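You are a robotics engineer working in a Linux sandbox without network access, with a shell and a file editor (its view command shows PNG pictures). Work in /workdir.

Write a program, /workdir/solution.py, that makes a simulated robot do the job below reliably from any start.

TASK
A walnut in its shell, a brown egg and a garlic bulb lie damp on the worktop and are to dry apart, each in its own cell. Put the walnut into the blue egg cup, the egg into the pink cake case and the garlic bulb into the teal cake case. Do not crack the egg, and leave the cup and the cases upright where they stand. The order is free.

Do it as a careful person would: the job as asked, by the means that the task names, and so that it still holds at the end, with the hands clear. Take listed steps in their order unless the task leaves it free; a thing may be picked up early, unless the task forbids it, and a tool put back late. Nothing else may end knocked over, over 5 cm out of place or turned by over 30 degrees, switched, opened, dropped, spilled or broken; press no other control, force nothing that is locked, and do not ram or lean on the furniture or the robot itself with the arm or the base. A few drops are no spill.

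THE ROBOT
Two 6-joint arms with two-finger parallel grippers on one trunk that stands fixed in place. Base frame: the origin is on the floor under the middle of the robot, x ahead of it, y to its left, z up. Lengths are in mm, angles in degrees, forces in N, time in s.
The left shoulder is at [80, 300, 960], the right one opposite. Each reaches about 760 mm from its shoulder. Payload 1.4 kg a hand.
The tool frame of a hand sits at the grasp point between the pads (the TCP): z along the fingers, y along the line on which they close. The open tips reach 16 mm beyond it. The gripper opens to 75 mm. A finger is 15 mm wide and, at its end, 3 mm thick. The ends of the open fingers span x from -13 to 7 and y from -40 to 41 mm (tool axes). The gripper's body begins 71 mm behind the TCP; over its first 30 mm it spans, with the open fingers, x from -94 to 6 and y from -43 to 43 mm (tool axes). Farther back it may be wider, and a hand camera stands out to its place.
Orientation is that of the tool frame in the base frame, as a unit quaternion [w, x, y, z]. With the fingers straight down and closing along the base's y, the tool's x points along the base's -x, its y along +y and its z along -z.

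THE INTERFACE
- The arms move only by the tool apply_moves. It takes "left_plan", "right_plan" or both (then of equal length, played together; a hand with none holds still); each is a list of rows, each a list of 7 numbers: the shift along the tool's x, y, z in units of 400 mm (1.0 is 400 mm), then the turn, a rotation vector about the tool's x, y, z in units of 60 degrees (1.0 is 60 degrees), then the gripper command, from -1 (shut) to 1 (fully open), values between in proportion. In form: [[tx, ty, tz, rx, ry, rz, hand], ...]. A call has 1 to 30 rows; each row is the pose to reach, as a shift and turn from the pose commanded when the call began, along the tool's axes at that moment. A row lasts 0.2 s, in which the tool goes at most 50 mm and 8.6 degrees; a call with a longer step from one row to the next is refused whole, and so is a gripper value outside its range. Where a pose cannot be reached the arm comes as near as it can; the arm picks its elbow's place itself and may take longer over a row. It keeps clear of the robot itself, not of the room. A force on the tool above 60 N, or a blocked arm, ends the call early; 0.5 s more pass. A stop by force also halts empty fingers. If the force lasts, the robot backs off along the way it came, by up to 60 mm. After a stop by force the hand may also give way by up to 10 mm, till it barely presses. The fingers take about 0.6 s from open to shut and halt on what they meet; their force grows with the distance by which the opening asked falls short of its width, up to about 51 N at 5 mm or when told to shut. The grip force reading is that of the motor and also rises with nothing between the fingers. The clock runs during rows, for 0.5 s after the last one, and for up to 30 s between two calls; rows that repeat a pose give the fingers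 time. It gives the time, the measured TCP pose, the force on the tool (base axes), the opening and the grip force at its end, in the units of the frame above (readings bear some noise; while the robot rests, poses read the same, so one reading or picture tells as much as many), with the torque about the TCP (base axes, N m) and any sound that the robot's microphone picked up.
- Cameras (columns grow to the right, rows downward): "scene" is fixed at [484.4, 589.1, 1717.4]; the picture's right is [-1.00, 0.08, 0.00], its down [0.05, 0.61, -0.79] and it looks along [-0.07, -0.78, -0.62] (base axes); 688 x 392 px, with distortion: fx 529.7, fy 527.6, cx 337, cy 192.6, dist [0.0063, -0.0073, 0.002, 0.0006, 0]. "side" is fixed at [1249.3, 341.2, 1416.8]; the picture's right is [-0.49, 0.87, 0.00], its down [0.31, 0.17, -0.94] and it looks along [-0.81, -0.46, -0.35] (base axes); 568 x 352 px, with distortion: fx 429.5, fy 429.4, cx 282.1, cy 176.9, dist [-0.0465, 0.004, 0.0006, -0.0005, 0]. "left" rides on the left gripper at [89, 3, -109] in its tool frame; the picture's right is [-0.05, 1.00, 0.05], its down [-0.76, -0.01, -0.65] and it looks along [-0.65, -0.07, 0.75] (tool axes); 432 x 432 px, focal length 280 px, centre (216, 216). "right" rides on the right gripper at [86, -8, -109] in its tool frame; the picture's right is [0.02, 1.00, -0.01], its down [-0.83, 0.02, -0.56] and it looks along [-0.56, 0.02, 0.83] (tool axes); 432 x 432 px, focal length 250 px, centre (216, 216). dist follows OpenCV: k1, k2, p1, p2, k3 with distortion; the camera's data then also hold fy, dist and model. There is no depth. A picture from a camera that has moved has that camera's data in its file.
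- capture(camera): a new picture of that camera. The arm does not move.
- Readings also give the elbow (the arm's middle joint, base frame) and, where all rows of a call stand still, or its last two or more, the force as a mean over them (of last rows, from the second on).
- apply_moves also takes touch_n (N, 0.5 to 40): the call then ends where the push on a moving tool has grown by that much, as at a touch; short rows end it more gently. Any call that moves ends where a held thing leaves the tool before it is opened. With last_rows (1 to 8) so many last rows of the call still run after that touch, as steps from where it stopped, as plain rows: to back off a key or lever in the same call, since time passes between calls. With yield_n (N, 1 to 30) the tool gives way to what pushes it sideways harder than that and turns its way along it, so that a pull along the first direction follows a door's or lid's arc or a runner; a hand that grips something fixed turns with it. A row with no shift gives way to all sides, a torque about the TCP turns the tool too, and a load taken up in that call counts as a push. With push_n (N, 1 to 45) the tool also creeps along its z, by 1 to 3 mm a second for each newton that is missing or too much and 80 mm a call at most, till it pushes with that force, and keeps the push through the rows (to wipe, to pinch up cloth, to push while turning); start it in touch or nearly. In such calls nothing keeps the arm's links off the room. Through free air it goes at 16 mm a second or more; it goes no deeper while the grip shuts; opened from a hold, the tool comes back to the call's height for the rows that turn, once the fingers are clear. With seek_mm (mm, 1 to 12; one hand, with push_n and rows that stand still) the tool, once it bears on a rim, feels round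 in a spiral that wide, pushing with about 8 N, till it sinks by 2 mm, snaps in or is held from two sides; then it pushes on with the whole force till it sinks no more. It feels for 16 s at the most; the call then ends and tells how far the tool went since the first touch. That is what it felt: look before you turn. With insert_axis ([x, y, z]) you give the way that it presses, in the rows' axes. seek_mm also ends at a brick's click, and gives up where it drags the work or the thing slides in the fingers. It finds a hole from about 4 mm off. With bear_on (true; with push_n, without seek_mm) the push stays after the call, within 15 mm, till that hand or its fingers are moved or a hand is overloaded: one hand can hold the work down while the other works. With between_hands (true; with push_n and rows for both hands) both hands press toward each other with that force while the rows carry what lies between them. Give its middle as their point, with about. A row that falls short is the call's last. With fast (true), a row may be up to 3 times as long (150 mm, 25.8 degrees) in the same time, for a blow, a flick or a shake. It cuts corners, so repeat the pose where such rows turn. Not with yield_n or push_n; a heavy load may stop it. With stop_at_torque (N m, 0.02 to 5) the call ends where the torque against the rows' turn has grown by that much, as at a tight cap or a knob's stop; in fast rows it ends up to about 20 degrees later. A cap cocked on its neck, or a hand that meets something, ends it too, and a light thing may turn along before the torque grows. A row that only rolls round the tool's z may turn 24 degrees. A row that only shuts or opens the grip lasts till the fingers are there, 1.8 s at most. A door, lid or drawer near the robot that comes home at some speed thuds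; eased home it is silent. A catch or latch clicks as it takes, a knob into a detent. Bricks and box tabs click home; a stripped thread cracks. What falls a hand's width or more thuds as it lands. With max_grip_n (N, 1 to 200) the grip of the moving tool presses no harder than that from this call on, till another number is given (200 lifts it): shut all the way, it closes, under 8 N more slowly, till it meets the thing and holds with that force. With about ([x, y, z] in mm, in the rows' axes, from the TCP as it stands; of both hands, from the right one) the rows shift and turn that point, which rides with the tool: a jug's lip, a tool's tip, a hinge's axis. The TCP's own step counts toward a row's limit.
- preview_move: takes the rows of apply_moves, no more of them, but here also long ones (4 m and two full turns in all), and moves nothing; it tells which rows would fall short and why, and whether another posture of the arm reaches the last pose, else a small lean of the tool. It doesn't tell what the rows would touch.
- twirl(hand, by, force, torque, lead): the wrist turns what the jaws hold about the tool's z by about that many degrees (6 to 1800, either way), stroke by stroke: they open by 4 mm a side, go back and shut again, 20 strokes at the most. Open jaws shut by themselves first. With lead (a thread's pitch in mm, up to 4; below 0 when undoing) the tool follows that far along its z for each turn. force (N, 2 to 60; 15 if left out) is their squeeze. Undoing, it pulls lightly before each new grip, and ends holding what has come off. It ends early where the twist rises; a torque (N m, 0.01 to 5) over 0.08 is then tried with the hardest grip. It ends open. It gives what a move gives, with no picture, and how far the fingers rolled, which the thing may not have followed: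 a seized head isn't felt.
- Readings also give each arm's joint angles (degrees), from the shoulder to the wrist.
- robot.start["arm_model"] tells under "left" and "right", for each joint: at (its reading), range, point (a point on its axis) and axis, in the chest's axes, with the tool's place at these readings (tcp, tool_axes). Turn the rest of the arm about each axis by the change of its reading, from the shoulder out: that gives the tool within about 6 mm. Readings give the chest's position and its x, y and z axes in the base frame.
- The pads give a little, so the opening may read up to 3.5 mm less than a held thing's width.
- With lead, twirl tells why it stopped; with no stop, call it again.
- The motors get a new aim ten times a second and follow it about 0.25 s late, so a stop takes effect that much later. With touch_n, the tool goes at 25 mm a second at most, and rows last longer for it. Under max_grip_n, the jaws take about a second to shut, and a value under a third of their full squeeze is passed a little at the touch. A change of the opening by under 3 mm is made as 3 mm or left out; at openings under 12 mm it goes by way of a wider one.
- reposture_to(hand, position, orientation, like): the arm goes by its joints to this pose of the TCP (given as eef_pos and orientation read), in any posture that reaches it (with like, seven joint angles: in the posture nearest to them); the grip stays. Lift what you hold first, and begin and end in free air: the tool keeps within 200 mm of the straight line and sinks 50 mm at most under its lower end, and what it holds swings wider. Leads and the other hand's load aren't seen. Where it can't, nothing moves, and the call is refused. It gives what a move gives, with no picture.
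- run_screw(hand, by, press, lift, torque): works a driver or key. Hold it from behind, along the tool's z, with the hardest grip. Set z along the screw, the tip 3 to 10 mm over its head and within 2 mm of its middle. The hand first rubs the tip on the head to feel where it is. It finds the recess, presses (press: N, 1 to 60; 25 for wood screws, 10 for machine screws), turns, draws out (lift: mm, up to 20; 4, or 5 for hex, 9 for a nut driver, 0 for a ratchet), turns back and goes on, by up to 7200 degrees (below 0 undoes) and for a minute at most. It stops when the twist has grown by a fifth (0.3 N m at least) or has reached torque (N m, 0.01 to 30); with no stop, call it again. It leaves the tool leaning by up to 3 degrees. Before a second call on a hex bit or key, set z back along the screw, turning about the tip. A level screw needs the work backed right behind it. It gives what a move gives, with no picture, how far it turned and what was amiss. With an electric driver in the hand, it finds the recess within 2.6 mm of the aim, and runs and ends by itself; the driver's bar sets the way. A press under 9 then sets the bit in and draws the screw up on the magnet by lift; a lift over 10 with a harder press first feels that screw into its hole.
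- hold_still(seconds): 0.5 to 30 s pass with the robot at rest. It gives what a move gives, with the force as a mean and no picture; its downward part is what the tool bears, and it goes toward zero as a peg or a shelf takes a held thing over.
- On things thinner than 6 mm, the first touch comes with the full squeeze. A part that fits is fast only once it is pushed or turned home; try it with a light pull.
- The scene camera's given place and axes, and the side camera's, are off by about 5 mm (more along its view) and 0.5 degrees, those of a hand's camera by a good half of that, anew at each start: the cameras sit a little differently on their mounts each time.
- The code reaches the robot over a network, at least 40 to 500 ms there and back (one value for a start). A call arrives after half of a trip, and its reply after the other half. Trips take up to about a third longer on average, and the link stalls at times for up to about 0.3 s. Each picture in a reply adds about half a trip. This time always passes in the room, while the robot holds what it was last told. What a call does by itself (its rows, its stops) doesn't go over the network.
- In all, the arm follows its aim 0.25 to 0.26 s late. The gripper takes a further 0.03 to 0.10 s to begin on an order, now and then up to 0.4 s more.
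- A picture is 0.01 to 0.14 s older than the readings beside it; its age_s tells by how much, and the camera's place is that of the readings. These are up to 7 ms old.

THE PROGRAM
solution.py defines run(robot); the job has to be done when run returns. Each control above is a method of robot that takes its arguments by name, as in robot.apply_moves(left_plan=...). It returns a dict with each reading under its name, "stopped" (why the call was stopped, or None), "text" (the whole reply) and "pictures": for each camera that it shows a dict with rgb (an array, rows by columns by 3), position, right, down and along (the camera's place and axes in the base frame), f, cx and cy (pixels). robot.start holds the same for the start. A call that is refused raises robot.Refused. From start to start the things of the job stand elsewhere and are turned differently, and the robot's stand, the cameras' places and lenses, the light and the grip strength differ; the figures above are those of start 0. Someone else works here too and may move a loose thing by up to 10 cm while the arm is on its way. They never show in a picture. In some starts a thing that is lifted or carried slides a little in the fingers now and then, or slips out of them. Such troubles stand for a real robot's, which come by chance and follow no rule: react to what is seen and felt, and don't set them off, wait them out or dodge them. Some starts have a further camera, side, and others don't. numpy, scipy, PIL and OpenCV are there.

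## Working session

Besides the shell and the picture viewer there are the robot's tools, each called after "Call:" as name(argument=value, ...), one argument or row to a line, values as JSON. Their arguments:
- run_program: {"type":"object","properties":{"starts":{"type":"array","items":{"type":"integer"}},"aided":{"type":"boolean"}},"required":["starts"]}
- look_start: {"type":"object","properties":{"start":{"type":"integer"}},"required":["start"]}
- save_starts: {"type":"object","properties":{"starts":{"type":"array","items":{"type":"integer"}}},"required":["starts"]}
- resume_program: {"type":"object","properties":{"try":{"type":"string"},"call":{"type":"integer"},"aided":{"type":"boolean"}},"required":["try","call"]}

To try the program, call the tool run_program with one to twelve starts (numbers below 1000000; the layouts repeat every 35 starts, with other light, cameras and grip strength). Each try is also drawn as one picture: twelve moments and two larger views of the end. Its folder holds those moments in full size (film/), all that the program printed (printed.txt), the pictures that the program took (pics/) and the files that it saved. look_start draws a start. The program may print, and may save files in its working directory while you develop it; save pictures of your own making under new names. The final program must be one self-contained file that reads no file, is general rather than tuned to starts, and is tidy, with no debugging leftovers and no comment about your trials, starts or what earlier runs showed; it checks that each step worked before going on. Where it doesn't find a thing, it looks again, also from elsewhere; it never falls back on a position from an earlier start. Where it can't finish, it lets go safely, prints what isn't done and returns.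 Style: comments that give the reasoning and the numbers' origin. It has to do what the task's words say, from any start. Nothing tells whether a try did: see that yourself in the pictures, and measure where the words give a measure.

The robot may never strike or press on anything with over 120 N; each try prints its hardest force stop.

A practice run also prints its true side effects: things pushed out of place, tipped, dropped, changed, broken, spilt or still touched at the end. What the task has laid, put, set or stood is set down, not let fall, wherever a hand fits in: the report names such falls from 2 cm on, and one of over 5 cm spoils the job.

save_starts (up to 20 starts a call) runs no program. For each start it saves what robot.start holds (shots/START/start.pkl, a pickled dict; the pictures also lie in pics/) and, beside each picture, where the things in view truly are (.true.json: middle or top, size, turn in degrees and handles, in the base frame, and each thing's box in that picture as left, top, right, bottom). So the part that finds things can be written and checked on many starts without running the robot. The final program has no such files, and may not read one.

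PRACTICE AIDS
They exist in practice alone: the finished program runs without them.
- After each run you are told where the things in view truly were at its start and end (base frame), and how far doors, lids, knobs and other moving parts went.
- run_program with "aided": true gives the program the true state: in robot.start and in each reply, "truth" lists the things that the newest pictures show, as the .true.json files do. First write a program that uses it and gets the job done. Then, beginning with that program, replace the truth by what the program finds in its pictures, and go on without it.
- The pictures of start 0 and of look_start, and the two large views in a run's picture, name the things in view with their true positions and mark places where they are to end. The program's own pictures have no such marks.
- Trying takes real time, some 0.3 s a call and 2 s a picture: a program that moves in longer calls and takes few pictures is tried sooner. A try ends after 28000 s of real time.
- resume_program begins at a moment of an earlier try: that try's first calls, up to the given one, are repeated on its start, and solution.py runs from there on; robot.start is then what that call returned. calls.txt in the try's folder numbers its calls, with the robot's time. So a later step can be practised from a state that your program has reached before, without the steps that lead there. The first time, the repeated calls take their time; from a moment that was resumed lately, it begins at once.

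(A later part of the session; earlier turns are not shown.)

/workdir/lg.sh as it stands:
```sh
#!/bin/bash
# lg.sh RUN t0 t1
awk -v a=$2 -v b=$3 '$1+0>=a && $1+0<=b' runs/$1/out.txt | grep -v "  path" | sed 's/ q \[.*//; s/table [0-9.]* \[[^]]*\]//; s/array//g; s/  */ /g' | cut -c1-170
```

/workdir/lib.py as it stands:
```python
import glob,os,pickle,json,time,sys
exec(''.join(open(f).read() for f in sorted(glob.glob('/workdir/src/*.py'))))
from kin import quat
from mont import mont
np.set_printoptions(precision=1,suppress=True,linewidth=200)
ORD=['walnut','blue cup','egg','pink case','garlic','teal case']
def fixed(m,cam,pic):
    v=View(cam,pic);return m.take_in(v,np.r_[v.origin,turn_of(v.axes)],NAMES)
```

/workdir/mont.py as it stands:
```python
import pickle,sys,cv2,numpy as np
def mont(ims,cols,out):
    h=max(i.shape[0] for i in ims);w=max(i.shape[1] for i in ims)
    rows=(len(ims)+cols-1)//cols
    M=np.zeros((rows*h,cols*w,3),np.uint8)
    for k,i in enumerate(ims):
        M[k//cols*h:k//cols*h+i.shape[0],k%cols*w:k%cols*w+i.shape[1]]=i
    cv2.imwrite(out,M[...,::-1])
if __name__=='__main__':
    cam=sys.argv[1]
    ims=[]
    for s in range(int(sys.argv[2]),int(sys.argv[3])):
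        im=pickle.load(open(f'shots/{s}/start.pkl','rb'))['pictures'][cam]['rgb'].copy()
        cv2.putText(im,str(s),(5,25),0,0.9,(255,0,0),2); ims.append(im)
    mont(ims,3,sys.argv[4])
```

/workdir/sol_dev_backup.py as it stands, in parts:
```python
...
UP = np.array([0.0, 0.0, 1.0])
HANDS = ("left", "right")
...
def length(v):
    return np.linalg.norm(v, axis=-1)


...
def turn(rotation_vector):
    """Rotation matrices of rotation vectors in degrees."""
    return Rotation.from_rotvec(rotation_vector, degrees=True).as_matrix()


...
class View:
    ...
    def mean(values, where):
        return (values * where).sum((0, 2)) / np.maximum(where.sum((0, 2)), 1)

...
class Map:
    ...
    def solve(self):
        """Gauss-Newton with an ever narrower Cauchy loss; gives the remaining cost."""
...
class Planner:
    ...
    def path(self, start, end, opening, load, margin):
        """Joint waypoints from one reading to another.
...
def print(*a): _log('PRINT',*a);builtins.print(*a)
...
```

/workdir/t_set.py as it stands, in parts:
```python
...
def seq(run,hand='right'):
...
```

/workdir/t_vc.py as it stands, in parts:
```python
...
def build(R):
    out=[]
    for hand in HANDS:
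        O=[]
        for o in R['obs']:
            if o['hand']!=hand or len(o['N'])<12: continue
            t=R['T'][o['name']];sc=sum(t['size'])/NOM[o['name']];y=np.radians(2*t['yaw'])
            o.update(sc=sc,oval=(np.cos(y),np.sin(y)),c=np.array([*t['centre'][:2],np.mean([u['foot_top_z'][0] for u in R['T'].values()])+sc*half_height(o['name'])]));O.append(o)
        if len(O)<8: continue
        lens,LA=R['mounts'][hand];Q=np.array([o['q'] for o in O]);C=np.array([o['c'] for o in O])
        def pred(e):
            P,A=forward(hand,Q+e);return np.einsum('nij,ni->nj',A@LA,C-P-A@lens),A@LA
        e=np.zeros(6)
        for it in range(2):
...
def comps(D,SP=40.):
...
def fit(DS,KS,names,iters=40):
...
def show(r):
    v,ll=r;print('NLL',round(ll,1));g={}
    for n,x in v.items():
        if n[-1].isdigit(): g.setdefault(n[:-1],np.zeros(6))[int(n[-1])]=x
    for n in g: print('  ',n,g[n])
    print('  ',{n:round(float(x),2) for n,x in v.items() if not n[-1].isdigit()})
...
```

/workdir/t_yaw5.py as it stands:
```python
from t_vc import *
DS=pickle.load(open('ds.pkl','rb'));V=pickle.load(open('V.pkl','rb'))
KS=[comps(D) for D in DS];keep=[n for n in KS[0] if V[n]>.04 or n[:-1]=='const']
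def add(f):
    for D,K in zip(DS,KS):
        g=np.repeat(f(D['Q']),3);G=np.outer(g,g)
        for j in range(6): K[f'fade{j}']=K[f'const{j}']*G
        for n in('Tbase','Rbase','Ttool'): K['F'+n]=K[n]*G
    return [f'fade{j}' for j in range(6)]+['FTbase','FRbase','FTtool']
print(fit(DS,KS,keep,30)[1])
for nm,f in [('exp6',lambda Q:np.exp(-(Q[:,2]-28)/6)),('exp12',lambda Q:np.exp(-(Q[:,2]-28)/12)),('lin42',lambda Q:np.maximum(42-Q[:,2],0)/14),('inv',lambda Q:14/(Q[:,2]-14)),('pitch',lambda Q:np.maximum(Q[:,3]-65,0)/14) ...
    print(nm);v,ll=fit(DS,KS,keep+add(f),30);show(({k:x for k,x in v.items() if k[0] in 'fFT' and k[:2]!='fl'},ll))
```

```bash
cd /workdir && cat > t_yaw6.py <<'E'
exec(open('t_yaw5.py').read().split('print(fit')[0])
for a,b in [(38,0),(40,0),(42,0),(44,0),(47,0),(40,30),(42,28),(42,32),(44,30),(40,34)]:
    v,ll=fit(DS,KS,keep+add(lambda Q:np.maximum(a-np.maximum(Q[:,2],b),0)/(a-max(b,28))),30);print(a,b,round(ll))
f=lambda Q:np.maximum(41-Q[:,2],0)/13
names=list(dict.fromkeys(list(comps(DS[0]))+add(f)));v,ll=fit(DS,KS,names,80);show((v,ll))
np.set_printoptions(precision=1,suppress=True)
for D,K in zip(DS,KS):
    g=f(D['Q'])
    if g.max()<.6: continue
    i=np.argmax(g-length(D['M'])/2000);al=np.linalg.solve(sum(v[n]**2*K[n] for n in names)+1e-3*np.eye(D['y'].size),D['y'].ravel())
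    part=lambda sel:-(D['A'][i]@(sum(v[n]**2*K[n] for n in names if sel(n))@al).reshape(-1,3)[i])@turn(D['Q'][i,0]*UP)
    print(D['d'][5:].replace('start',''),np.rint(D['Q'][i]).astype(int),'fade',part(lambda n:n[0]=='F' or n[:4]=='fade')/g[i],'T',part(lambda n:n[0]=='T'),'joints',part(lambda n:n[:-1] in('const','own','all','sign','flex') or n[0]=='R'))
E
python t_yaw6.py | sed 's/  */ /g'
```

```text
38 0 4439
40 0 4375
42 0 4350
44 0 4372
47 0 4480
40 30 4388
42 28 4364
42 32 4419
44 30 4418
40 34 4462
NLL 4296.8
 const [0.41 0. 0. 1.38 1.59 2.17]
 white [0.04 0.03 0. 0. 0.01 0. ]
 own [0.2 0.12 0.07 0. 0.28 0.11]
 all [0. 0.04 0. 0.01 0.13 0.14]
 last [0.15 0.05 0. 0. 0.05 0. ]
 flex [0. 0.02 0. 0.08 0.01 0. ]
 sign [0. 0. 0. 1.38 0.06 0. ]
 fade [0.43 0. 0. 0.25 0. 0. ]
 {'Tbase': 4.5, 'Rbase': 0.14, 'Tswing': 0.02, 'Rswing': 0.14, 'Twrist': 0.93, 'Rwrist': 0.07, 'Ttool': 0.0, 'Rtool': 0.08, 'Rcam': 0.11, 'focal': 0.13, 'thingpos': 0.81, 'thingscale': 1.98, 'lat_wal': 0.0, 'rng_wal': 0.65, 'edge_wal': 0.9, 'lat_gar': 0.06, 'rng_gar': 0.88, 'edge_gar': 1.7, 'lat_egg': 0.0, 'rng_egg': 0.01, 'edge_egg': 0.99, 'lat_cell': 0.0, 'rng_cell': 1.14, 'edge_cell': 0.51, 'FTbase': 1.69, 'FRbase': 0.0, 'FTtool': 2.72}
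010_10 [ 8 67 32 17 -9 -35] fade [-3.3 4. -0.8] T [10.1 0.9 0.3] joints [ -6.8 -1.3 -14.6]
010_14 [19 68 29 25 6 34] fade [ 0.4 -1.6 -0.1] T [-0.4 -2.6 -0.2] joints [-0.3 4.4 -2. ]
010_23 [ 17 69 28 15 -10 -44] fade [-1.8 1.5 2.1] T [10.1 -3.4 -1.2] joints [-15.9 -2.6 -35.7]
010_3 [ 19 64 32 24 -6 -29] fade [7. 3.9 2.9] T [-0.1 0.2 0.3] joints [ 0.4 1.4 -3.2]
010_31 [ 6 49 29 79 -7 -40] fade [-5.2 -8.8 -1.8] T [ 6.9 -0.4 -5.3] joints [-9.6 -1.3 -2.8]
011_0 [10 50 29 73 9 22] fade [0.9 0.3 0.3] T [-0.6 -3.7 -1.8] joints [-0.8 4.9 -1.8]
012_10 [ 9 70 27 17 -6 -33] fade [-2.6 3.5 -2.9] T [ 9.5 1.4 -0.2] joints [ -6.7 -1.7 -12. ]
012_16 [10 51 33 65 12 34] fade [2.3 2.2 1.9] T [-0.3 -1.7 -0.7] joints [-0.3 3.1 0.3]
012_3 [ 17 67 27 26 -11 -33] fade [7.9 4.1 1.4] T [-0.2 0.3 1.4] joints [ 0.3 1.3 -3.6]
013_11 [ 19 49 32 69 -7 -42] fade [-4.8 2.3 -1.2] T [ 8.5 -8.7 -1.5] joints [-15.7 4.8 -8.1]
013_12 [ 9 54 29 61 -11 -23] fade [-0.8 0.5 0.9] T [5. 2.3 0.3] joints [-6.5 -3.1 -6. ]
013_31 [ 7 49 27 80 -6 -41] fade [-4.3 -7.5 -3.3] T [ 6.9 -0.8 -5.2] joints [-9.7 -0.7 -2.8]
013_4 [-16 62 31 35 3 11] fade [ 0.6 0.2 -0.3] T [-1.6 0.5 -0.2] joints [-0.3 -0.5 -1.3]
013_6 [19 63 27 35 2 -3] fade [-0.7 -3.1 -5. ] T [ 8.1 -1.6 -0.9] joints [ -9.4 -0.1 -10.8]
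014_10 [ 10 68 29 18 -5 -38] fade [-0.6 3.4 -1.1] T [ 8.9 1.9 -0.1] joints [ -7.1 -2.5 -14.2]
014_11 [ 19 52 26 73 -7 -43] fade [-4.9 3.9 -2. ] T [ 8.1 -7.8 -1.6] joints [-15.2 4.5 -8.1]
014_16 [ 25 69 25 13 -3 -19] fade [ 1.2 -0.4 -1.1] T [ 0.1 -2. -1.4] joints [-1. 0.2 -1.9]
014_31 [ 7 48 28 80 -6 -40] fade [-4.3 -8.2 -3.1] T [ 7.6 -0.6 -4.6] joints [-10.7 -1.2 -3.2]
014_66 [ 6 47 30 78 -7 -38] fade [-4. -6.3 -1.9] T [ 7.1 0.5 -4.1] joints [-10. -1.7 -3.6]
015_101 [ 6 50 29 78 -6 -39] fade [-4.3 -9.3 -2.8] T [ 6.8 -0.5 -4.3] joints [-10.8 0.4 -2.8]
015_66 [ 6 46 32 77 -8 -38] fade [-3.1 -6.1 -2.3] T [ 6.1 0. -4.4] joints [-9.3 -1.5 -3. ]
016_101 [ 19 67 32 12 -6 -41] fade [ -4.7 -13.3 -3.8] T [ 3.4 -4.4 -4.5] joints [-3.4 2.9 -8.7]
019_101 [ 6 50 24 81 -6 -40] fade [ -4.4 -10.3 -3.5] T [ 7.3 -0.3 -3.2] joints [-12.3 -0.4 -3.9]
019_136 [ 7 55 29 75 -8 -39] fade [-5.2 -8.4 -3.2] T [ 6.7 0.7 -3.5] joints [-8.1 -1.1 -2.7]
019_15 [-38 48 27 78 -4 -2] fade [ 6.6 3.6 -4.8] T [-6.3 -4.3 -0.4] joints [26.9 -4.9 18.8]
019_17 [-4 52 27 69 6 23] fade [-10.3 -5.2 0.4] T [ 9.7 7. -0.4] joints [-18.7 -11.3 -3.8]
019_66 [ 5 46 33 76 -8 -38] fade [-4.1 -8.3 -1.8] T [ 7. 0.2 -4.1] joints [-9.8 -0.7 -3.7]
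```

```bash
cd /workdir && python - <<'E'
from lib import *
s,L=pickle.load(open('runs/019_start101/log.pkl','rb'))
for k,kw,r in L:
    if k!='capture' and r['time'] in(87.1,90.0,93.1,97.3): print({a:b for a,b in r.items() if a[:5]=='chest' or a in('right_elbow','left_eef_pos','right_joint angles')})
print(s['arm_model']['right'])
E
grep -h "VIEW [5-9] " runs/014_start31/out.txt runs/015_start101/out.txt | cut -c1-150; python - <<'E'
import cv2
from mont import mont
mont([cv2.imread(f'/workdir/runs/{d}/v{i:03d}.jpg')[...,::-1] for d in('014_start31','019_start66') for i in (7,8,9)],3,'/workdir/v/a.png')
E
```

```text
{'left_eef_pos': [293.3, 301.4, 1035.4], 'right_joint angles': [10.0, 27.3, 0.0, 56.0, 64.9, 91.4, -34.5], 'right_elbow': [199.0, -275.9, 1195.1], 'chest position': [-0.0, 0.0, 960.0], 'chest axes': [[1.0, 0.0, 0.0], [0.0, 1.0, 0.0], [0.0, 0.0, 1.0]]}
{'left_eef_pos': [293.3, 301.4, 1035.4], 'right_joint angles': [6.4, 51.0, 0.0, 27.2, 77.9, 81.7, -39.1], 'right_elbow': [284.0, -275.0, 1125.9], 'chest position': [-0.0, 0.0, 960.0], 'chest axes': [[1.0, 0.0, 0.0], [0.0, 1.0, 0.0], [0.0, 0.0, 1.0]]}
{'left_eef_pos': [293.3, 301.4, 1035.4], 'right_joint angles': [7.4, 54.4, 0.0, 27.0, 76.7, 81.8, -39.2], 'right_elbow': [293.0, -269.9, 1114.0], 'chest position': [-0.0, 0.0, 960.0], 'chest axes': [[1.0, 0.0, 0.0], [0.0, 1.0, 0.0], [0.0, 0.0, 1.0]]}
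{'left_eef_pos': [293.3, 301.4, 1035.4], 'right_joint angles': [7.2, 50.1, 0.0, 39.0, 67.3, 82.0, -39.6], 'right_elbow': [280.8, -272.0, 1128.9], 'chest position': [-0.0, 0.0, 960.0], 'chest axes': [[1.0, 0.0, 0.0], [0.0, 1.0, 0.0], [0.0, 0.0, 1.0]]}
{'at': [-0.23, 7.87, 0.0, 118.34, 53.42, 89.78, -0.22], 'range': [[-148.0, 173.0], [-88.0, 118.0], [0.0, 0.0], [2.0, 175.0], [-88.0, 88.0], [2.0, 178.0], [-118.0, 118.0]], 'point': [[60.0, -300.0, -40.9], [80.0, -300.1, 0.0], [80.0, -300.1, 0.0], [116.1, -300.2, 261.5], [349.3, -301.1, 165.2], [389.2, -301.3, 91.5], [350.0, -301.0, 55.9]], 'axis': [[0.0, 0.0, 1.0], [0.004, 1.0, 0.0], [0.0, 0.0, 0.0], [0.004, 1.0, 0.0], [0.004, 1.0, 0.0], [-1.0, 0.004, -0.0066], [0.0066, 0.0038, -1.0]], 'slides': [False, False, False, False, False, False, False], 'tcp': [306.8, -300.5, -75.4], 'tool_axes': [[-1.0, 0.0001, -0.0066], [0.0001, 1.0, 0.0038], [0.0066, 0.0038, -1.0]]}
10 VIEW 5 right .b.... table 912.1 [-0.2  1.5  0.9  0.7  1.9 -0.7]  
15 VIEW 6 right w..... table 911.4 [ 0.3  1.4  0.6  0.4  1.3 -1.3]  
18 VIEW 7 right w..... table 911.2 [ 0.2  1.6 -0.1  0.8  1.1 -1.6]  
23 VIEW 8 right w..... table 910.8 [ 0.3  1.5 -0.4  1.1  1.  -1.8]  
25 VIEW 9 right w..... table 911.6 [-0.2  1.8 -0.5  1.1  0.8 -2.1]  
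10 VIEW 5 right .b.... table 918.5 [ 0.   0.3  0.3  1.5  1.8 -1.3]  
16 VIEW 6 right w..... table 913.8 [ 0.3  0.2  0.3  2.9  1.4 -2.1]  
18 VIEW 7 right w..... table 913.4 [ 0.4  0.1  0.2  3.3  1.5 -1.9]  
22 VIEW 8 right w..... table 912.9 [ 0.4  0.1  0.2  3.7  1.5 -1.9]  
24 VIEW 9 right w..... table 912.9 [-0.1  0.2  0.2  3.8  0.9 -2.2]  
```

View /workdir/v/a.png

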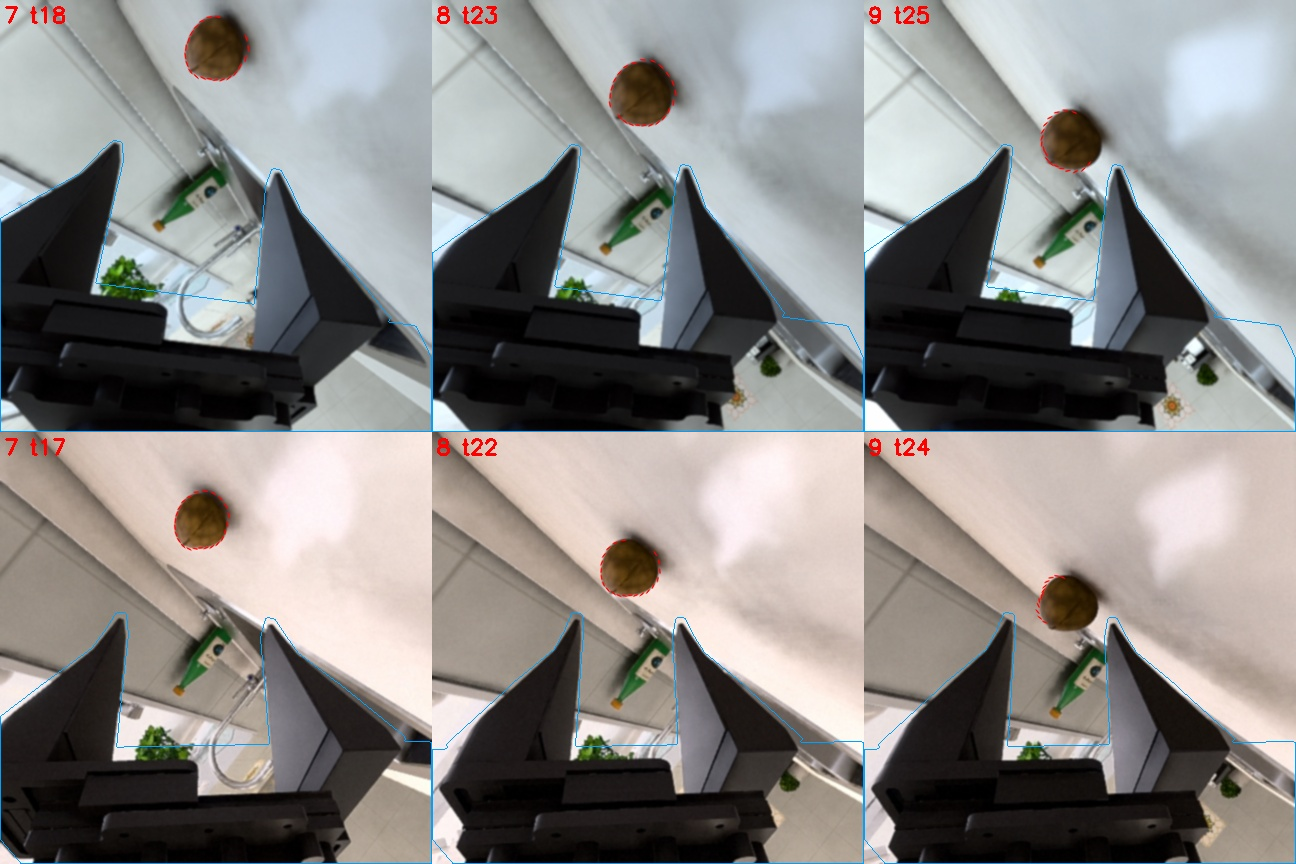

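```bash
cd /workdir && cat > t_yaw7.py <<'E'
from t_vc import *
np.set_printoptions(precision=1,suppress=True,linewidth=200)
DS=pickle.load(open('ds.pkl','rb'))
for D in DS:
    nm=D['d'][5:].replace('start','')
    if int(nm.split('_')[1])%35 not in map(int,sys.argv[1:]) or D['hand']!='right': continue
    for i,o in enumerate(D['O']):
        if o['name']!='walnut' or o['q'][3]>25 or length(D['M'][i])>150: continue
        print(nm,round(o['t']),o['q'],'total',(-(D['A'][i]@D['y'][i])@turn(o['q'][0]*UP)),'rng',length(D['M'][i]).round(),len(o['N']))
E
python t_yaw7.py 31 16| sed 's/  */ /g'
```

```text
014_16 67 [ 20.1 70.6 38.7 -2.8 -11.6 -64.2] total [ 8.9 5. -4. ] rng 138.0 22
014_51 55 [ 19.1 68.3 44.4 -7.2 -17.5 -67. ] total [ 6.1 3.8 -3.9] rng 142.0 19
019_101 23 [ 19.3 59.4 44. 8.3 -8.8 -43.4] total [ 7.3 4. -12.8] rng 149.0 23
019_136 22 [ 20.3 59.6 44.3 7.8 -5.3 -42.9] total [ 8. 2.5 -12.3] rng 148.0 20
019_136 24 [ 19.8 64.8 37. 10. -5.9 -43.9] total [ 5.5 -1.1 -13.4] rng 142.0 22
019_86 63 [ 18.6 67.9 46. -9.6 -20.4 -67.2] total [ 6.3 1.7 -4.1] rng 143.0 23
```

```bash
cd /workdir && sed -i 's/>150/>172/' t_yaw7.py; python t_yaw7.py 31 16| sed 's/  */ /g'; ./lg.sh 019_start66 15 50
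```

```text
010_31 83 [ 18.1 60.4 42.6 10.4 -11. -45.6] total [ 8.8 4.2 -12.6] rng 152.0 24
010_31 90 [ 17.7 66.8 32.3 14.1 -11.6 -45.9] total [ -4.2 -9. -13.9] rng 160.0 14
012_16 132 [18.8 67.7 46.4 -8.4 13.1 66.6] total [ 4. -3.4 -2.1] rng 154.0 24
013_16 47 [ 18.6 68.4 47.3 -7.2 -13. -93.4] total [ 4.1 0.3 -5. ] rng 159.0 22
013_31 22 [ 19.2 60.2 43.1 10.2 -8.2 -46.5] total [ 7.6 3.5 -12.1] rng 153.0 24
014_16 65 [ 20.4 63.9 50.1 -7.4 -11.4 -64.2] total [ 7.3 4. -3.9] rng 152.0 24
014_16 67 [ 20.1 70.6 38.7 -2.8 -11.6 -64.2] total [ 8.9 5. -4. ] rng 138.0 22
014_31 23 [ 20.7 59.4 43. 10.6 -3.6 -44.2] total [ 7.9 2.7 -11.8] rng 154.0 23
014_31 25 [ 20.2 64.9 34.9 13.4 -3.8 -44.2] total [ -2.8 -7.8 -14.6] rng 159.0 17
014_51 54 [ 19.1 62. 54.3 -11.2 -18. -67.1] total [ 7.2 5.2 -4.8] rng 153.0 24
014_51 55 [ 19.1 68.3 44.4 -7.2 -17.5 -67. ] total [ 6.1 3.8 -3.9] rng 142.0 19
014_66 23 [ 19.6 60.9 39.9 12.8 -6. -40.3] total [ 5.2 1. -13.5] rng 157.0 19
015_101 22 [ 19.1 60.2 41. 11.5 -8.8 -42.2] total [ 6.3 2.8 -13.2] rng 153.0 22
015_101 24 [ 18.9 65.2 34.3 12.7 -8.7 -42.6] total [ -4.3 -7.9 -15.8] rng 158.0 17
015_66 18 [ 20.6 51.1 53.2 8.1 -6.5 -42.1] total [ 11.2 2.6 -14.3] rng 171.0 24
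016_101 23 [ 19.8 61. 39.5 12.1 -6.1 -40.8] total [ 1.5 -0.3 -13.4] rng 157.0 18
016_101 24 [ 19.3 64.3 35.7 12.5 -6.5 -40.9] total [ -5.4 -7.9 -15.5] rng 162.0 16
016_101 25 [ 19.4 64.9 34.7 12.1 -6.3 -41.1] total [ -5. -7.8 -15.4] rng 159.0 14
016_101 26 [ 19.4 65.1 35. 12. -5.9 -41.1] total [ -5.8 -9. -15.6] rng 161.0 13
016_101 26 [ 19.4 65.1 35. 12. -5.9 -41.1] total [ -4.2 -8.1 -15.6] rng 159.0 16
016_101 28 [ 19.5 67.2 32.4 11.7 -6. -41.1] total [-12.6 -12.1 -15.5] rng 163.0 15
019_101 23 [ 19.3 59.4 44. 8.3 -8.8 -43.4] total [ 7.3 4. -12.8] rng 149.0 23
019_101 25 [ 18.9 64.2 36.9 10.6 -8.7 -42.9] total [ 1.8 -2.8 -14.4] rng 150.0 17
019_136 22 [ 20.3 59.6 44.3 7.8 -5.3 -42.9] total [ 8. 2.5 -12.3] rng 148.0 20
019_136 24 [ 19.8 64.8 37. 10. -5.9 -43.9] total [ 5.5 -1.1 -13.4] rng 142.0 22
019_66 17 [ 20.2 51.2 52.8 8.3 -7.6 -42.6] total [ 10.3 2.9 -14.8] rng 171.0 22
019_66 24 [ 19.1 64.6 37.2 9.2 -6.9 -41. ] total [-13.3 -7.4 -13.3] rng 164.0 13
019_86 61 [ 18.2 62.3 54.8 -12.3 -20.7 -67.1] total [ 5.9 2.5 -4. ] rng 157.0 24
019_86 63 [ 18.6 67.9 46. -9.6 -20.4 -67.2] total [ 6.3 1.7 -4.1] rng 143.0 23
17 VIEW 7 right w..... 
17 PLAN grasp walnut right r 738 [ 8.7 65.9 -39. 5.7 0. 9. 10.7] slope 35 w 29.7 strain [0.] gaps [ 0.1 45.4]
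20 settle err [-1.7 2.6 4.1] Fz 3.0 
22 settle err [-2.8 -0.4 1.8] Fz 0.6 
22 VIEW 8 right w..... 
24 settle err [-0.3 -2.4 2.9] Fz 0.9 
24 VIEW 9 right w..... 
30 settle err [-0.4 3. 6.6] Fz 1.3 
31 fingers (np.float64(46.59896785918958),) 46.6 0.1 tcp [750.1 -65. 27.6] 
31 settle err [-1.1 3.1 5.4] Fz 0.7 
32 fingers (np.float64(42.09896785918958),) 41.8 0.0 tcp [748.3 -65.4 26.4] 
33 settle err [-2.6 1.8 4.3] Fz 1.2 
34 fingers (np.float64(37.59896785918958),) 37.7 0.0 tcp [748.3 -67. 25.1] 
35 settle err [-0.4 0.5 2.6] Fz 1.3 
37 !! stopped in row 1 (right hand): the held thing left the tool; the commanded pose is now the measured one
37 PRINT Setback: the right arm stopped: stopped in row 1 (right hand): the held thing left the tool; the commanded pose is now the measured one.
38 fingers (28.3,) 28.5 0.1 tcp [750.4 -65.7 25.5] lnut@783,-57,14/0
41 settle err [ 4.8 -1.1 -6.7] Fz 0.6 
45 VIEW 10 scene wbepgt 
45 VIEW 11 side wbepgt 
45 PLAN look teal case right r 530 [ 0.5 28. -45.2 13.3 0. 123.3] slope 19 w 75.0 strain [0.] gaps [97.3 63.7]
48 VIEW 12 right ..e.gt 
48 PLAN look garlic right r 433 [ -0.3 28. -10. 15. 0. 125.4] slope 5 w 75.0 strain [0.] gaps [117.3 88. ]
```

```bash
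cd /workdir && sed -i "s/len(o\['N'\])<12/len(o['N'])<(19 if o['name'] in('walnut','garlic') else 12)/" t_vc.py && cat > t_yaw8.py <<'E'
from t_vc import *
DS=[D for R in pickle.load(open('obs.pkl','rb')) for D in build(R)];pickle.dump(DS,open('ds.pkl','wb'))
exec(open('t_yaw5.py').read().split('print(fit')[0])
for nm,f in [(a,lambda Q,a=a:np.maximum(a-Q[:,2],0)/(a-28)) for a in(38,40,41,42,44)]+[('sq46',lambda Q:(np.maximum(46-Q[:,2],0)/18)**2),('sq52',lambda Q:(np.maximum(52-Q[:,2],0)/24)**2)]:
    print(nm,round(fit(DS,KS,keep+add(f),30)[1]))
f=lambda Q:np.maximum(41-Q[:,2],0)/13
names=list(dict.fromkeys(list(comps(DS[0]))+add(f)));r=fit(DS,KS,names,80);show(r)
base=[n for n in names if n[:3] in('lat','rng','edg','thi')]
simple=base+[n for n in names if n[:-1] in('const','own','white')]+['Tbase','FTbase'];show(fit(DS,KS,simple,80))
for kap in(.5,1):
    for D,K in zip(DS,KS):
        g=np.repeat(1-kap*f(D['Q']),3);K['Fx']=K['Tbase']*np.outer(g,g)
    v,ll=fit(DS,KS,simple+['Fx'],80);print(kap,round(ll),[round(v[k],1) for k in('Tbase','FTbase','Fx')])
E
python t_yaw8.py | sed 's/  */ /g'
```

```text
38 4110
40 4071
41 4057
42 4054
44 4076
sq46 4072
sq52 4086
NLL 4000.7
 const [0.43 0. 0. 1.39 1.6 2.17]
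 white [0.04 0.03 0. 0. 0.01 0. ]
 own [0.19 0.09 0.07 0. 0.31 0.09]
 all [0.01 0.03 0. 0. 0.12 0.16]
 last [0.15 0.05 0. 0. 0.05 0. ]
 flex [0. 0.02 0. 0.07 0.02 0. ]
 sign [0. 0. 0. 1.39 0.05 0. ]
 fade [0.35 0. 0. 0.22 0. 0. ]
 {'Tbase': 4.5, 'Rbase': 0.16, 'Tswing': 0.03, 'Rswing': 0.12, 'Twrist': 1.27, 'Rwrist': 0.0, 'Ttool': 0.0, 'Rtool': 0.07, 'Rcam': 0.1, 'focal': 0.09, 'thingpos': 0.78, 'thingscale': 2.0, 'lat_wal': 0.08, 'rng_wal': 0.94, 'edge_wal': 0.79, 'lat_gar': 0.06, 'rng_gar': 0.02, 'edge_gar': 2.01, 'lat_egg': 0.0, 'rng_egg': 0.0, 'edge_egg': 1.0, 'lat_cell': 0.0, 'rng_cell': 1.14, 'edge_cell': 0.5, 'FTbase': 2.07, 'FRbase': 0.0, 'FTtool': 2.59}
NLL 4539.9
 const [0.44 0.27 0. 1.89 1.43 2.17]
 white [0.09 0.05 0. 0. 0.12 0. ]
 own [0.33 0.16 0.07 0.13 0.89 0.3 ]
 {'thingpos': 0.88, 'thingscale': 2.03, 'lat_wal': 0.11, 'rng_wal': 1.14, 'edge_wal': 0.68, 'lat_gar': 0.18, 'rng_gar': 0.02, 'edge_gar': 2.07, 'lat_egg': 0.01, 'rng_egg': 0.01, 'edge_egg': 1.02, 'lat_cell': 0.0, 'rng_cell': 1.1, 'edge_cell': 0.61, 'Tbase': 4.46, 'FTbase': 4.16}
0.5 4534 [np.float64(2.5), np.float64(3.7), np.float64(3.7)]
1 4534 [np.float64(3.6), np.float64(3.2), np.float64(2.6)]
```

```bash
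cd /workdir && cat > t_yaw9.py <<'E'
exec(open('t_yaw5.py').read().split('print(fit')[0])
f=lambda Q:np.maximum(42-Q[:,2],0)/14
names=list(dict.fromkeys(list(comps(DS[0]))+add(f)))
base=[n for n in names if n[:3] in('lat','rng','edg','thi')]
cur=base+[n for n in names if n[:-1] in('const','own','white')]+['Tbase','FTbase']
for it in range(6):
    sc=sorted((fit(DS,KS,cur+[n],22)[1],n) for n in names if n not in cur);print([(n,round(s)) for s,n in sc[:5]]);cur.append(sc[0][1])
show(fit(DS,KS,cur,80))
E
python t_yaw9.py | sed 's/  */ /g'
```

```text
[('last0', 4174), ('last1', 4468), ('all4', 4493), ('all0', 4495), ('Rcam', 4509)]
[('last1', 4106), ('Rcam', 4132), ('Rtool', 4133), ('all4', 4142), ('Ttool', 4152)]
[('Rcam', 4053), ('Rtool', 4055), ('all4', 4073), ('Ttool', 4076), ('all3', 4083)]
[('all4', 4037), ('last4', 4040), ('FTtool', 4042), ('all0', 4044), ('flex1', 4045)]
[('FTtool', 4029), ('flex1', 4030), ('Twrist', 4031), ('last4', 4031), ('flex3', 4031)]
[('fade0', 4023), ('flex1', 4023), ('last4', 4023), ('flex3', 4025), ('Rbase', 4025)]
NLL 4016.0
 const [0.48 0.14 0. 2. 1.61 2.18]
 white [0.04 0.03 0. 0. 0.02 0.01]
 own [0.18 0.21 0.08 0.09 0.31 0.18]
 last [0.14 0.05 0. 0. 0. 0. ]
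 all [0. 0. 0. 0. 0.14 0. ]
 fade [0.33 0. 0. 0. 0. 0. ]
 {'thingpos': 0.82, 'thingscale': 2.0, 'lat_wal': 0.12, 'rng_wal': 1.01, 'edge_wal': 0.76, 'lat_gar': 0.07, 'rng_gar': 0.02, 'edge_gar': 2.0, 'lat_egg': 0.0, 'rng_egg': 0.0, 'edge_egg': 1.0, 'lat_cell': 0.0, 'rng_cell': 1.14, 'edge_cell': 0.52, 'Tbase': 4.6, 'FTbase': 2.01, 'Rcam': 0.15, 'FTtool': 2.82}
```

```bash
cd /workdir && ./lg.sh 019_start86 56 80; ./lg.sh 019_start86 229 252; cat x_far.py | cut -c1-220; cat t_far.py | cut -c1-220; grep -l "walnut right r 7[6-9]" runs/*/out.txt | while read f; do echo $f; grep -h "PRINT" $f | head -3 | cut -c1-120; done
```

```text
56 VIEW 13 right wb.... 
56 PLAN grasp walnut right r 779 [ 22.5 75.7 -61.3 11. 0. 14.2 8.5] slope 58 w 29.6 strain [0.] gaps [-0. 18.9]
59 settle err [-0.6 -2.5 7.4] Fz 2.9 
61 settle err [-1.1 -2.7 1.3] Fz 0.1 
61 VIEW 14 right w..... 
63 settle err [-1.3 -2.1 -0. ] Fz 0.7 
63 VIEW 15 right w..... 
69 settle err [-14.7 4.5 9.7] Fz 1.5 
70 fingers (np.float64(42.08963551906666),) 41.6 0.0 tcp [764.2 -42.8 28. ] 
72 settle err [-7.2 4. 5.2] Fz 1.9 
73 fingers (np.float64(37.58963551906666),) 38.6 0.1 tcp [772.8 -43.1 27.4] 
73 settle err [-7.2 4. 4.7] Fz 0.9 
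76 fingers (0,) 0.2 0.0 tcp [771.4 -43.4 18.9] lnut@797,-51,14/0
76 PRINT Setback: the fingers shut to 0 mm on the walnut, not to 30.
78 fingers (12.2,) 12.4 0.0 tcp [771.1 -43.4 17.3] lnut@798,-51,14/0
229 VIEW 57 right wb.... 
229 PLAN grasp walnut right r 775 [ 17.8 74.6 -59.7 11. 0. 12.8 4.2] slope 56 w 29.4 strain [0.1] gaps [-0. 13.3]
233 settle err [-2.5 -0.5 -2.3] Fz 1.2 
235 settle err [-1.5 0.7 0.8] Fz 0.6 
235 VIEW 58 right w..... 
238 settle err [-2.2 0.4 -0.3] Fz 1.8 
238 VIEW 59 right w..... 
244 settle err [-4.7 1.6 4.3] Fz 0.6 lnut@800,-52,14/0
246 fingers (np.float64(33.392628174373854),) 32.5 0.1 tcp [775.9 -52.2 24.4] 
247 settle err [-3.3 1.5 2.5] Fz 0.5 
250 fingers (0,) 0.0 46.3 tcp [776.3 -53.8 14.6] lnut@811,-52,14/0
250 PRINT Setback: the fingers shut to 0 mm on the walnut, not to 29.
251 fingers (12.0,) 12.0 0.0 tcp [777.3 -55. 16.6] lnut@812,-52,14/0

_k=[0]
def _shot(s,r,a,t):
    if s.pose()[0][2]-s.world.table<42 and 'walnut' in s.world.stays:
        rep=s.robot.capture(camera=s.hand);im=rep['pictures'][s.hand]['rgb'][90:290,116:316].copy();im=cv2.resize(im,None,fx=1.6,fy=1.6,interpolation=cv2.INTER_CUBIC);_k[0]+=1
        p,A=s.pose();x=(s.world.middle('walnut')-p)@A
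        cv2.putText(im,f"{_k[0]} w{s.width:.0f} {x.round()}",(4,16),0,.5,(255,0,0),2);cv2.imwrite(f'x{_k[0]:03d}.png',im[...,::-1]);_log('X',_k[0],x,s.width,_tr())
_wrap(Arm,'play',_shot)
def _end(*a): raise KeyError
Job.set_down=Job.put=Job.recover=_end
from t_plan import *
j,m=setup(16);a=j.arms[1];pl=a.plan;del m.stays["egg"]
for roll in (-110,-100,-90,-80,-70,-62,-55,55,62,70,80,90):
    def aim_of(c):
        aim=pl.aim('walnut',m.middle('walnut')-m.foot('walnut'),c[...,3:6],c);aim.width=m.width('walnut',aim.axes[...,1]);return aim
    def cost(c):
        aim=aim_of(c);p=aim.pose(m);g=pl.gaps(*p,aim.width,ignore='walnut')
        return 20*pl.strain(*p)+20*lack(g[0],0)+np.hypot(c[:,3]-2,c[:,5]-12)
    c=minimise(cost,[(-60,60),(5,85),(roll,roll),(-5,12),(0,0),(2,25)],count=6000);aim=aim_of(c[None]);p=aim.pose(m)
    print(c,slope(aim.axes),aim.width,pl.strain(*p),pl.gaps(*p,aim.width,ignore='walnut').ravel(),cost(c[None]))
runs/010_start16/out.txt
93 PRINT the egg is not seen in the pink case
172 PRINT the walnut is not seen in the blue cup
187 PRINT the pink case was not where it was expected
runs/012_start16/out.txt
140 PRINT the fingers shut to 0 mm on the walnut, not to 28
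174 PRINT the hand did not get down to the walnut
205 PRINT the hand did not get down to the walnut
runs/013_start16/out.txt
54 PRINT Setback: the fingers shut to 0 mm on the walnut, not to 29.
158 PRINT Setback: the walnut is beyond the right arm's reach.
169 PRINT Setback: the walnut is beyond the right arm's reach.
runs/013_start31/out.txt
32 PRINT Setback: the fingers shut to 0 mm on the walnut, not to 30.
138 PRINT Setback: the fingers shut to 0 mm on the walnut, not to 30.
173 PRINT Setback: the fingers shut to 0 mm on the walnut, not to 31.
runs/014_start16/out.txt
runs/014_start31/out.txt
33 PRINT Setback: the fingers shut to 0 mm on the walnut, not to 30.
170 PRINT Setback: the fingers shut to 0 mm on the walnut, not to 31.
186 PRINT Setback: the walnut is beyond the right arm's reach.
runs/014_start51/out.txt
70 PRINT Setback: the right arm stopped: stopped in row 1 (right hand): the held thing left the tool; the commanded pose
70 PRINT Setback: the right arm stopped: stopped in row 1 (right hand): the held thing left the tool; the commanded pose
runs/014_start66/out.txt
35 PRINT Setback: the fingers shut to 0 mm on the walnut, not to 30.
175 PRINT Setback: the fingers shut to 0 mm on the walnut, not to 31.
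runs/015_start66/out.txt
33 PRINT Setback: the fingers shut to 0 mm on the walnut, not to 30.
148 PRINT Setback: the right arm stopped: stopped in row 1 (right hand): the held thing left the tool; the commanded pos
runs/019_start66/out.txt
37 PRINT Setback: the right arm stopped: stopped in row 1 (right hand): the held thing left the tool; the commanded pose
150 PRINT Setback: the right arm stopped: stopped in row 1 (right hand): the held thing left the tool; the commanded pos
193 PRINT Setback: the fingers shut to 0 mm on the walnut, not to 30.
runs/019_start86/out.txt
76 PRINT Setback: the fingers shut to 0 mm on the walnut, not to 30.
173 PRINT Setback: the right arm stopped: stopped in row 1 (right hand): the held thing left the tool; the commanded pos
183 PRINT Setback: the egg is not seen in the pink case.
```

```bash
cd /workdir && cat t_set.py | cut -c1-240; python t_set.py 019_start86 166 173; python t_set.py 019_start86 61 76
```

```text
from lib import *
def seq(run,hand='right'):
    start,log=pickle.load(open(f'runs/{run}/log.pkl','rb'))
    class F: pass
    r=F();r.start=start;a=Job(r).arms[HANDS.index(hand)];cmd=a.joints.copy();out=[]
    for k,kw,rep in log:
        if k!='apply_moves' or hand+'_plan' not in kw: continue
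        (p,),(A,)=forward(hand,cmd);rows=np.array(kw[hand+'_plan']);row=rows[-1]
        new=inverse(hand,p+A@row[:3]*400,A@turn(row[3:6]*60))[0][0];q0=a.joints.copy();a.note(rep)
        out.append((rep,len(rows),cmd,new,q0,a.joints.copy()));cmd=a.joints.copy() if rep['stopped'] else new
    return out
if __name__=='__main__':
    np.set_printoptions(precision=2);h=sys.argv[4] if len(sys.argv)>4 else 'right'
    for rep,n,c0,c1,q0,q1 in seq(sys.argv[1],h):
        t=rep['time']
        if float(sys.argv[2])<=t<=float(sys.argv[3]):
            print(f'{t:.1f}',n,'c',c1[1:4],'q-c',(q1-c1)[1:4],'zc',round(forward(h,c1)[0][0,2],1),'z',round(forward(h,q1)[0][0,2],1),'F',rep[h+'_ft_force'],'reach' in rep['text'] and 'REACH' or '')
166.0 6 c [24.82 84.4  38.47] q-c [ 0.91 -0.56  0.86] zc 949.9 z 944.7 F [4.1, -0.3, -1.3] 
168.8 6 c [33.36 67.98 46.69] q-c [-0.62  0.57  0.57] zc 964.1 z 965.1 F [-3.7, -1.8, -0.6] 
170.6 1 c [34.14 67.98 45.88] q-c [-0.46  0.4   0.96] zc 958.7 z 958.7 F [-3.5, -2.0, -1.7] 
171.7 1 c [32.29 73.03 40.4 ] q-c [ 1.05 -0.51  0.89] zc 953.0 z 945.6 F [10.6, 3.5, 1.5] 
172.8 1 c [31.79 73.03 41.02] q-c [ 1.55 -0.58  0.6 ] zc 956.2 z 945.5 F [-7.1, -3.2, -1.8] 
62.4 1 c [67.92 45.31 -7.05] q-c [-1.49  1.9  -1.04] zc 933.3 z 940.3 F [-13.4, -5.1, 0.8] 
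63.4 1 c [ 69.1   45.31 -10.28] q-c [-1.19  0.65  0.86] zc 931.4 z 937.5 F [-9.9, -3.8, 0.7] 
65.2 2 c [76.38 31.84 -3.53] q-c [-1.67  1.77 -1.73] zc 924.3 z 937.8 F [-17.8, -5.5, 1.8] 
66.2 1 c [77.34 31.84 -4.78] q-c [-1.58 -0.2   0.04] zc 917.0 z 938.9 F [2.7, 1.7, 2.3] 
67.3 1 c [72.82 39.34 -6.05] q-c [ 0.24 -1.7  -2.68] zc 917.1 z 939.2 F [-5.7, -1.1, 0.7] 
68.3 1 c [70.07 42.84 -4.61] q-c [ 0.45 -1.96 -2.38] zc 917.0 z 937.5 F [17.2, 4.8, -0.4] 
69.3 1 c [69.82 42.84 -3.76] q-c [-0.05 -0.73 -3.23] zc 916.8 z 936.7 F [15.1, 4.8, 1.5] 
70.3 1 c [69.82 42.84 -3.76] q-c [ 0.16 -1.09 -2.  ] zc 916.8 z 932.2 F [2.3, 0.0, 1.0] 
71.3 1 c [75.66 32.37  0.33] q-c [-0.67 -1.15  0.12] zc 913.6 z 931.6 F [-13.9, -3.8, 0.8] 
72.2 1 c [75.76 32.37  0.02] q-c [-0.9  -0.94  0.13] zc 913.4 z 932.4 F [3.2, 1.4, 1.9] 
73.2 1 c [75.76 32.37  0.02] q-c [-0.75 -1.24  0.4 ] zc 913.4 z 931.9 F [-1.9, -0.2, 0.9] 
```

```bash
cd /workdir && cat > t_fr2.py <<'E'
from t_set import *
np.set_printoptions(precision=2,suppress=True,linewidth=200)
R=[]
for d in sorted(glob.glob('runs/01[3-9]*')):
    if not os.path.exists(d+'/log.pkl'): continue
    for h in HANDS:
        for rep,n,c0,c1,q0,q1 in seq(d[5:],h):
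            if n<=2 and not rep['stopped']: R.append((d[5:]+h[0],c0,c1,q0,q1))
pickle.dump(R,open('steps2.pkl','wb'))
nm=np.array([r[0] for r in R]);c0,c1,q0,q1=[np.array([r[k] for r in R]) for k in range(1,5)]
tiles=[]
for far in(0,1):
  for j in range(6):
    im=np.full((260,260,3),255,np.uint8)
    for k in range(-6,7): cv2.line(im,(130+k*20,0),(130+k*20,260),(225,225,225) if k else (120,120,120));cv2.line(im,(0,130+k*40),(260,130+k*40),(225,225,225) if k else (120,120,120))
    m=((q1[:,2]<48)==far)&(abs(c1-c0).max(1)>.02)
    for a,b,c in zip((c1-q0)[m,j],(c1-q1)[m,j],(c1-c0)[m,j]): cv2.circle(im,(int(130+np.clip(a,-6.3,6.3)*20),int(130-b*40)),1,(255,0,0) if c>.02 else (0,0,255) if c<-.02 else (0,170,0),-1)
    cv2.putText(im,f'j{j} far{far}',(2,12),0,.4,(0,0,0));tiles.append(im)
from mont import mont
mont(tiles,6,'v/a.png')
for j in range(6):
    o=[]
    for s in(1,-1):
        m=(s*(q1-q0)[:,j]>.25)&(q1[:,2]>48);e=(c1-q1)[:,j];g=[e[m&(nm==x)] for x in set(nm) if (m&(nm==x)).sum()>3]
        o+=[e[m].mean(),e[m].std(),np.std([x.mean() for x in g]) if g else 0]
    print(j,np.array(o))
E
python t_fr2.py
```

```text
0 [ 0.18  0.11  0.08 -0.17  0.13  0.12]
1 [ 0.57  0.27  0.12 -0.89  0.35  0.17]
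2 [ 0.27  0.49  0.24 -0.31  0.53  0.21]
3 [ 0.16  0.53  0.17 -0.43  0.51  0.21]
4 [ 0.17  0.25  0.12 -0.11  0.21  0.13]
5 [ 0.19  0.18  0.09 -0.24  0.19  0.08]
```

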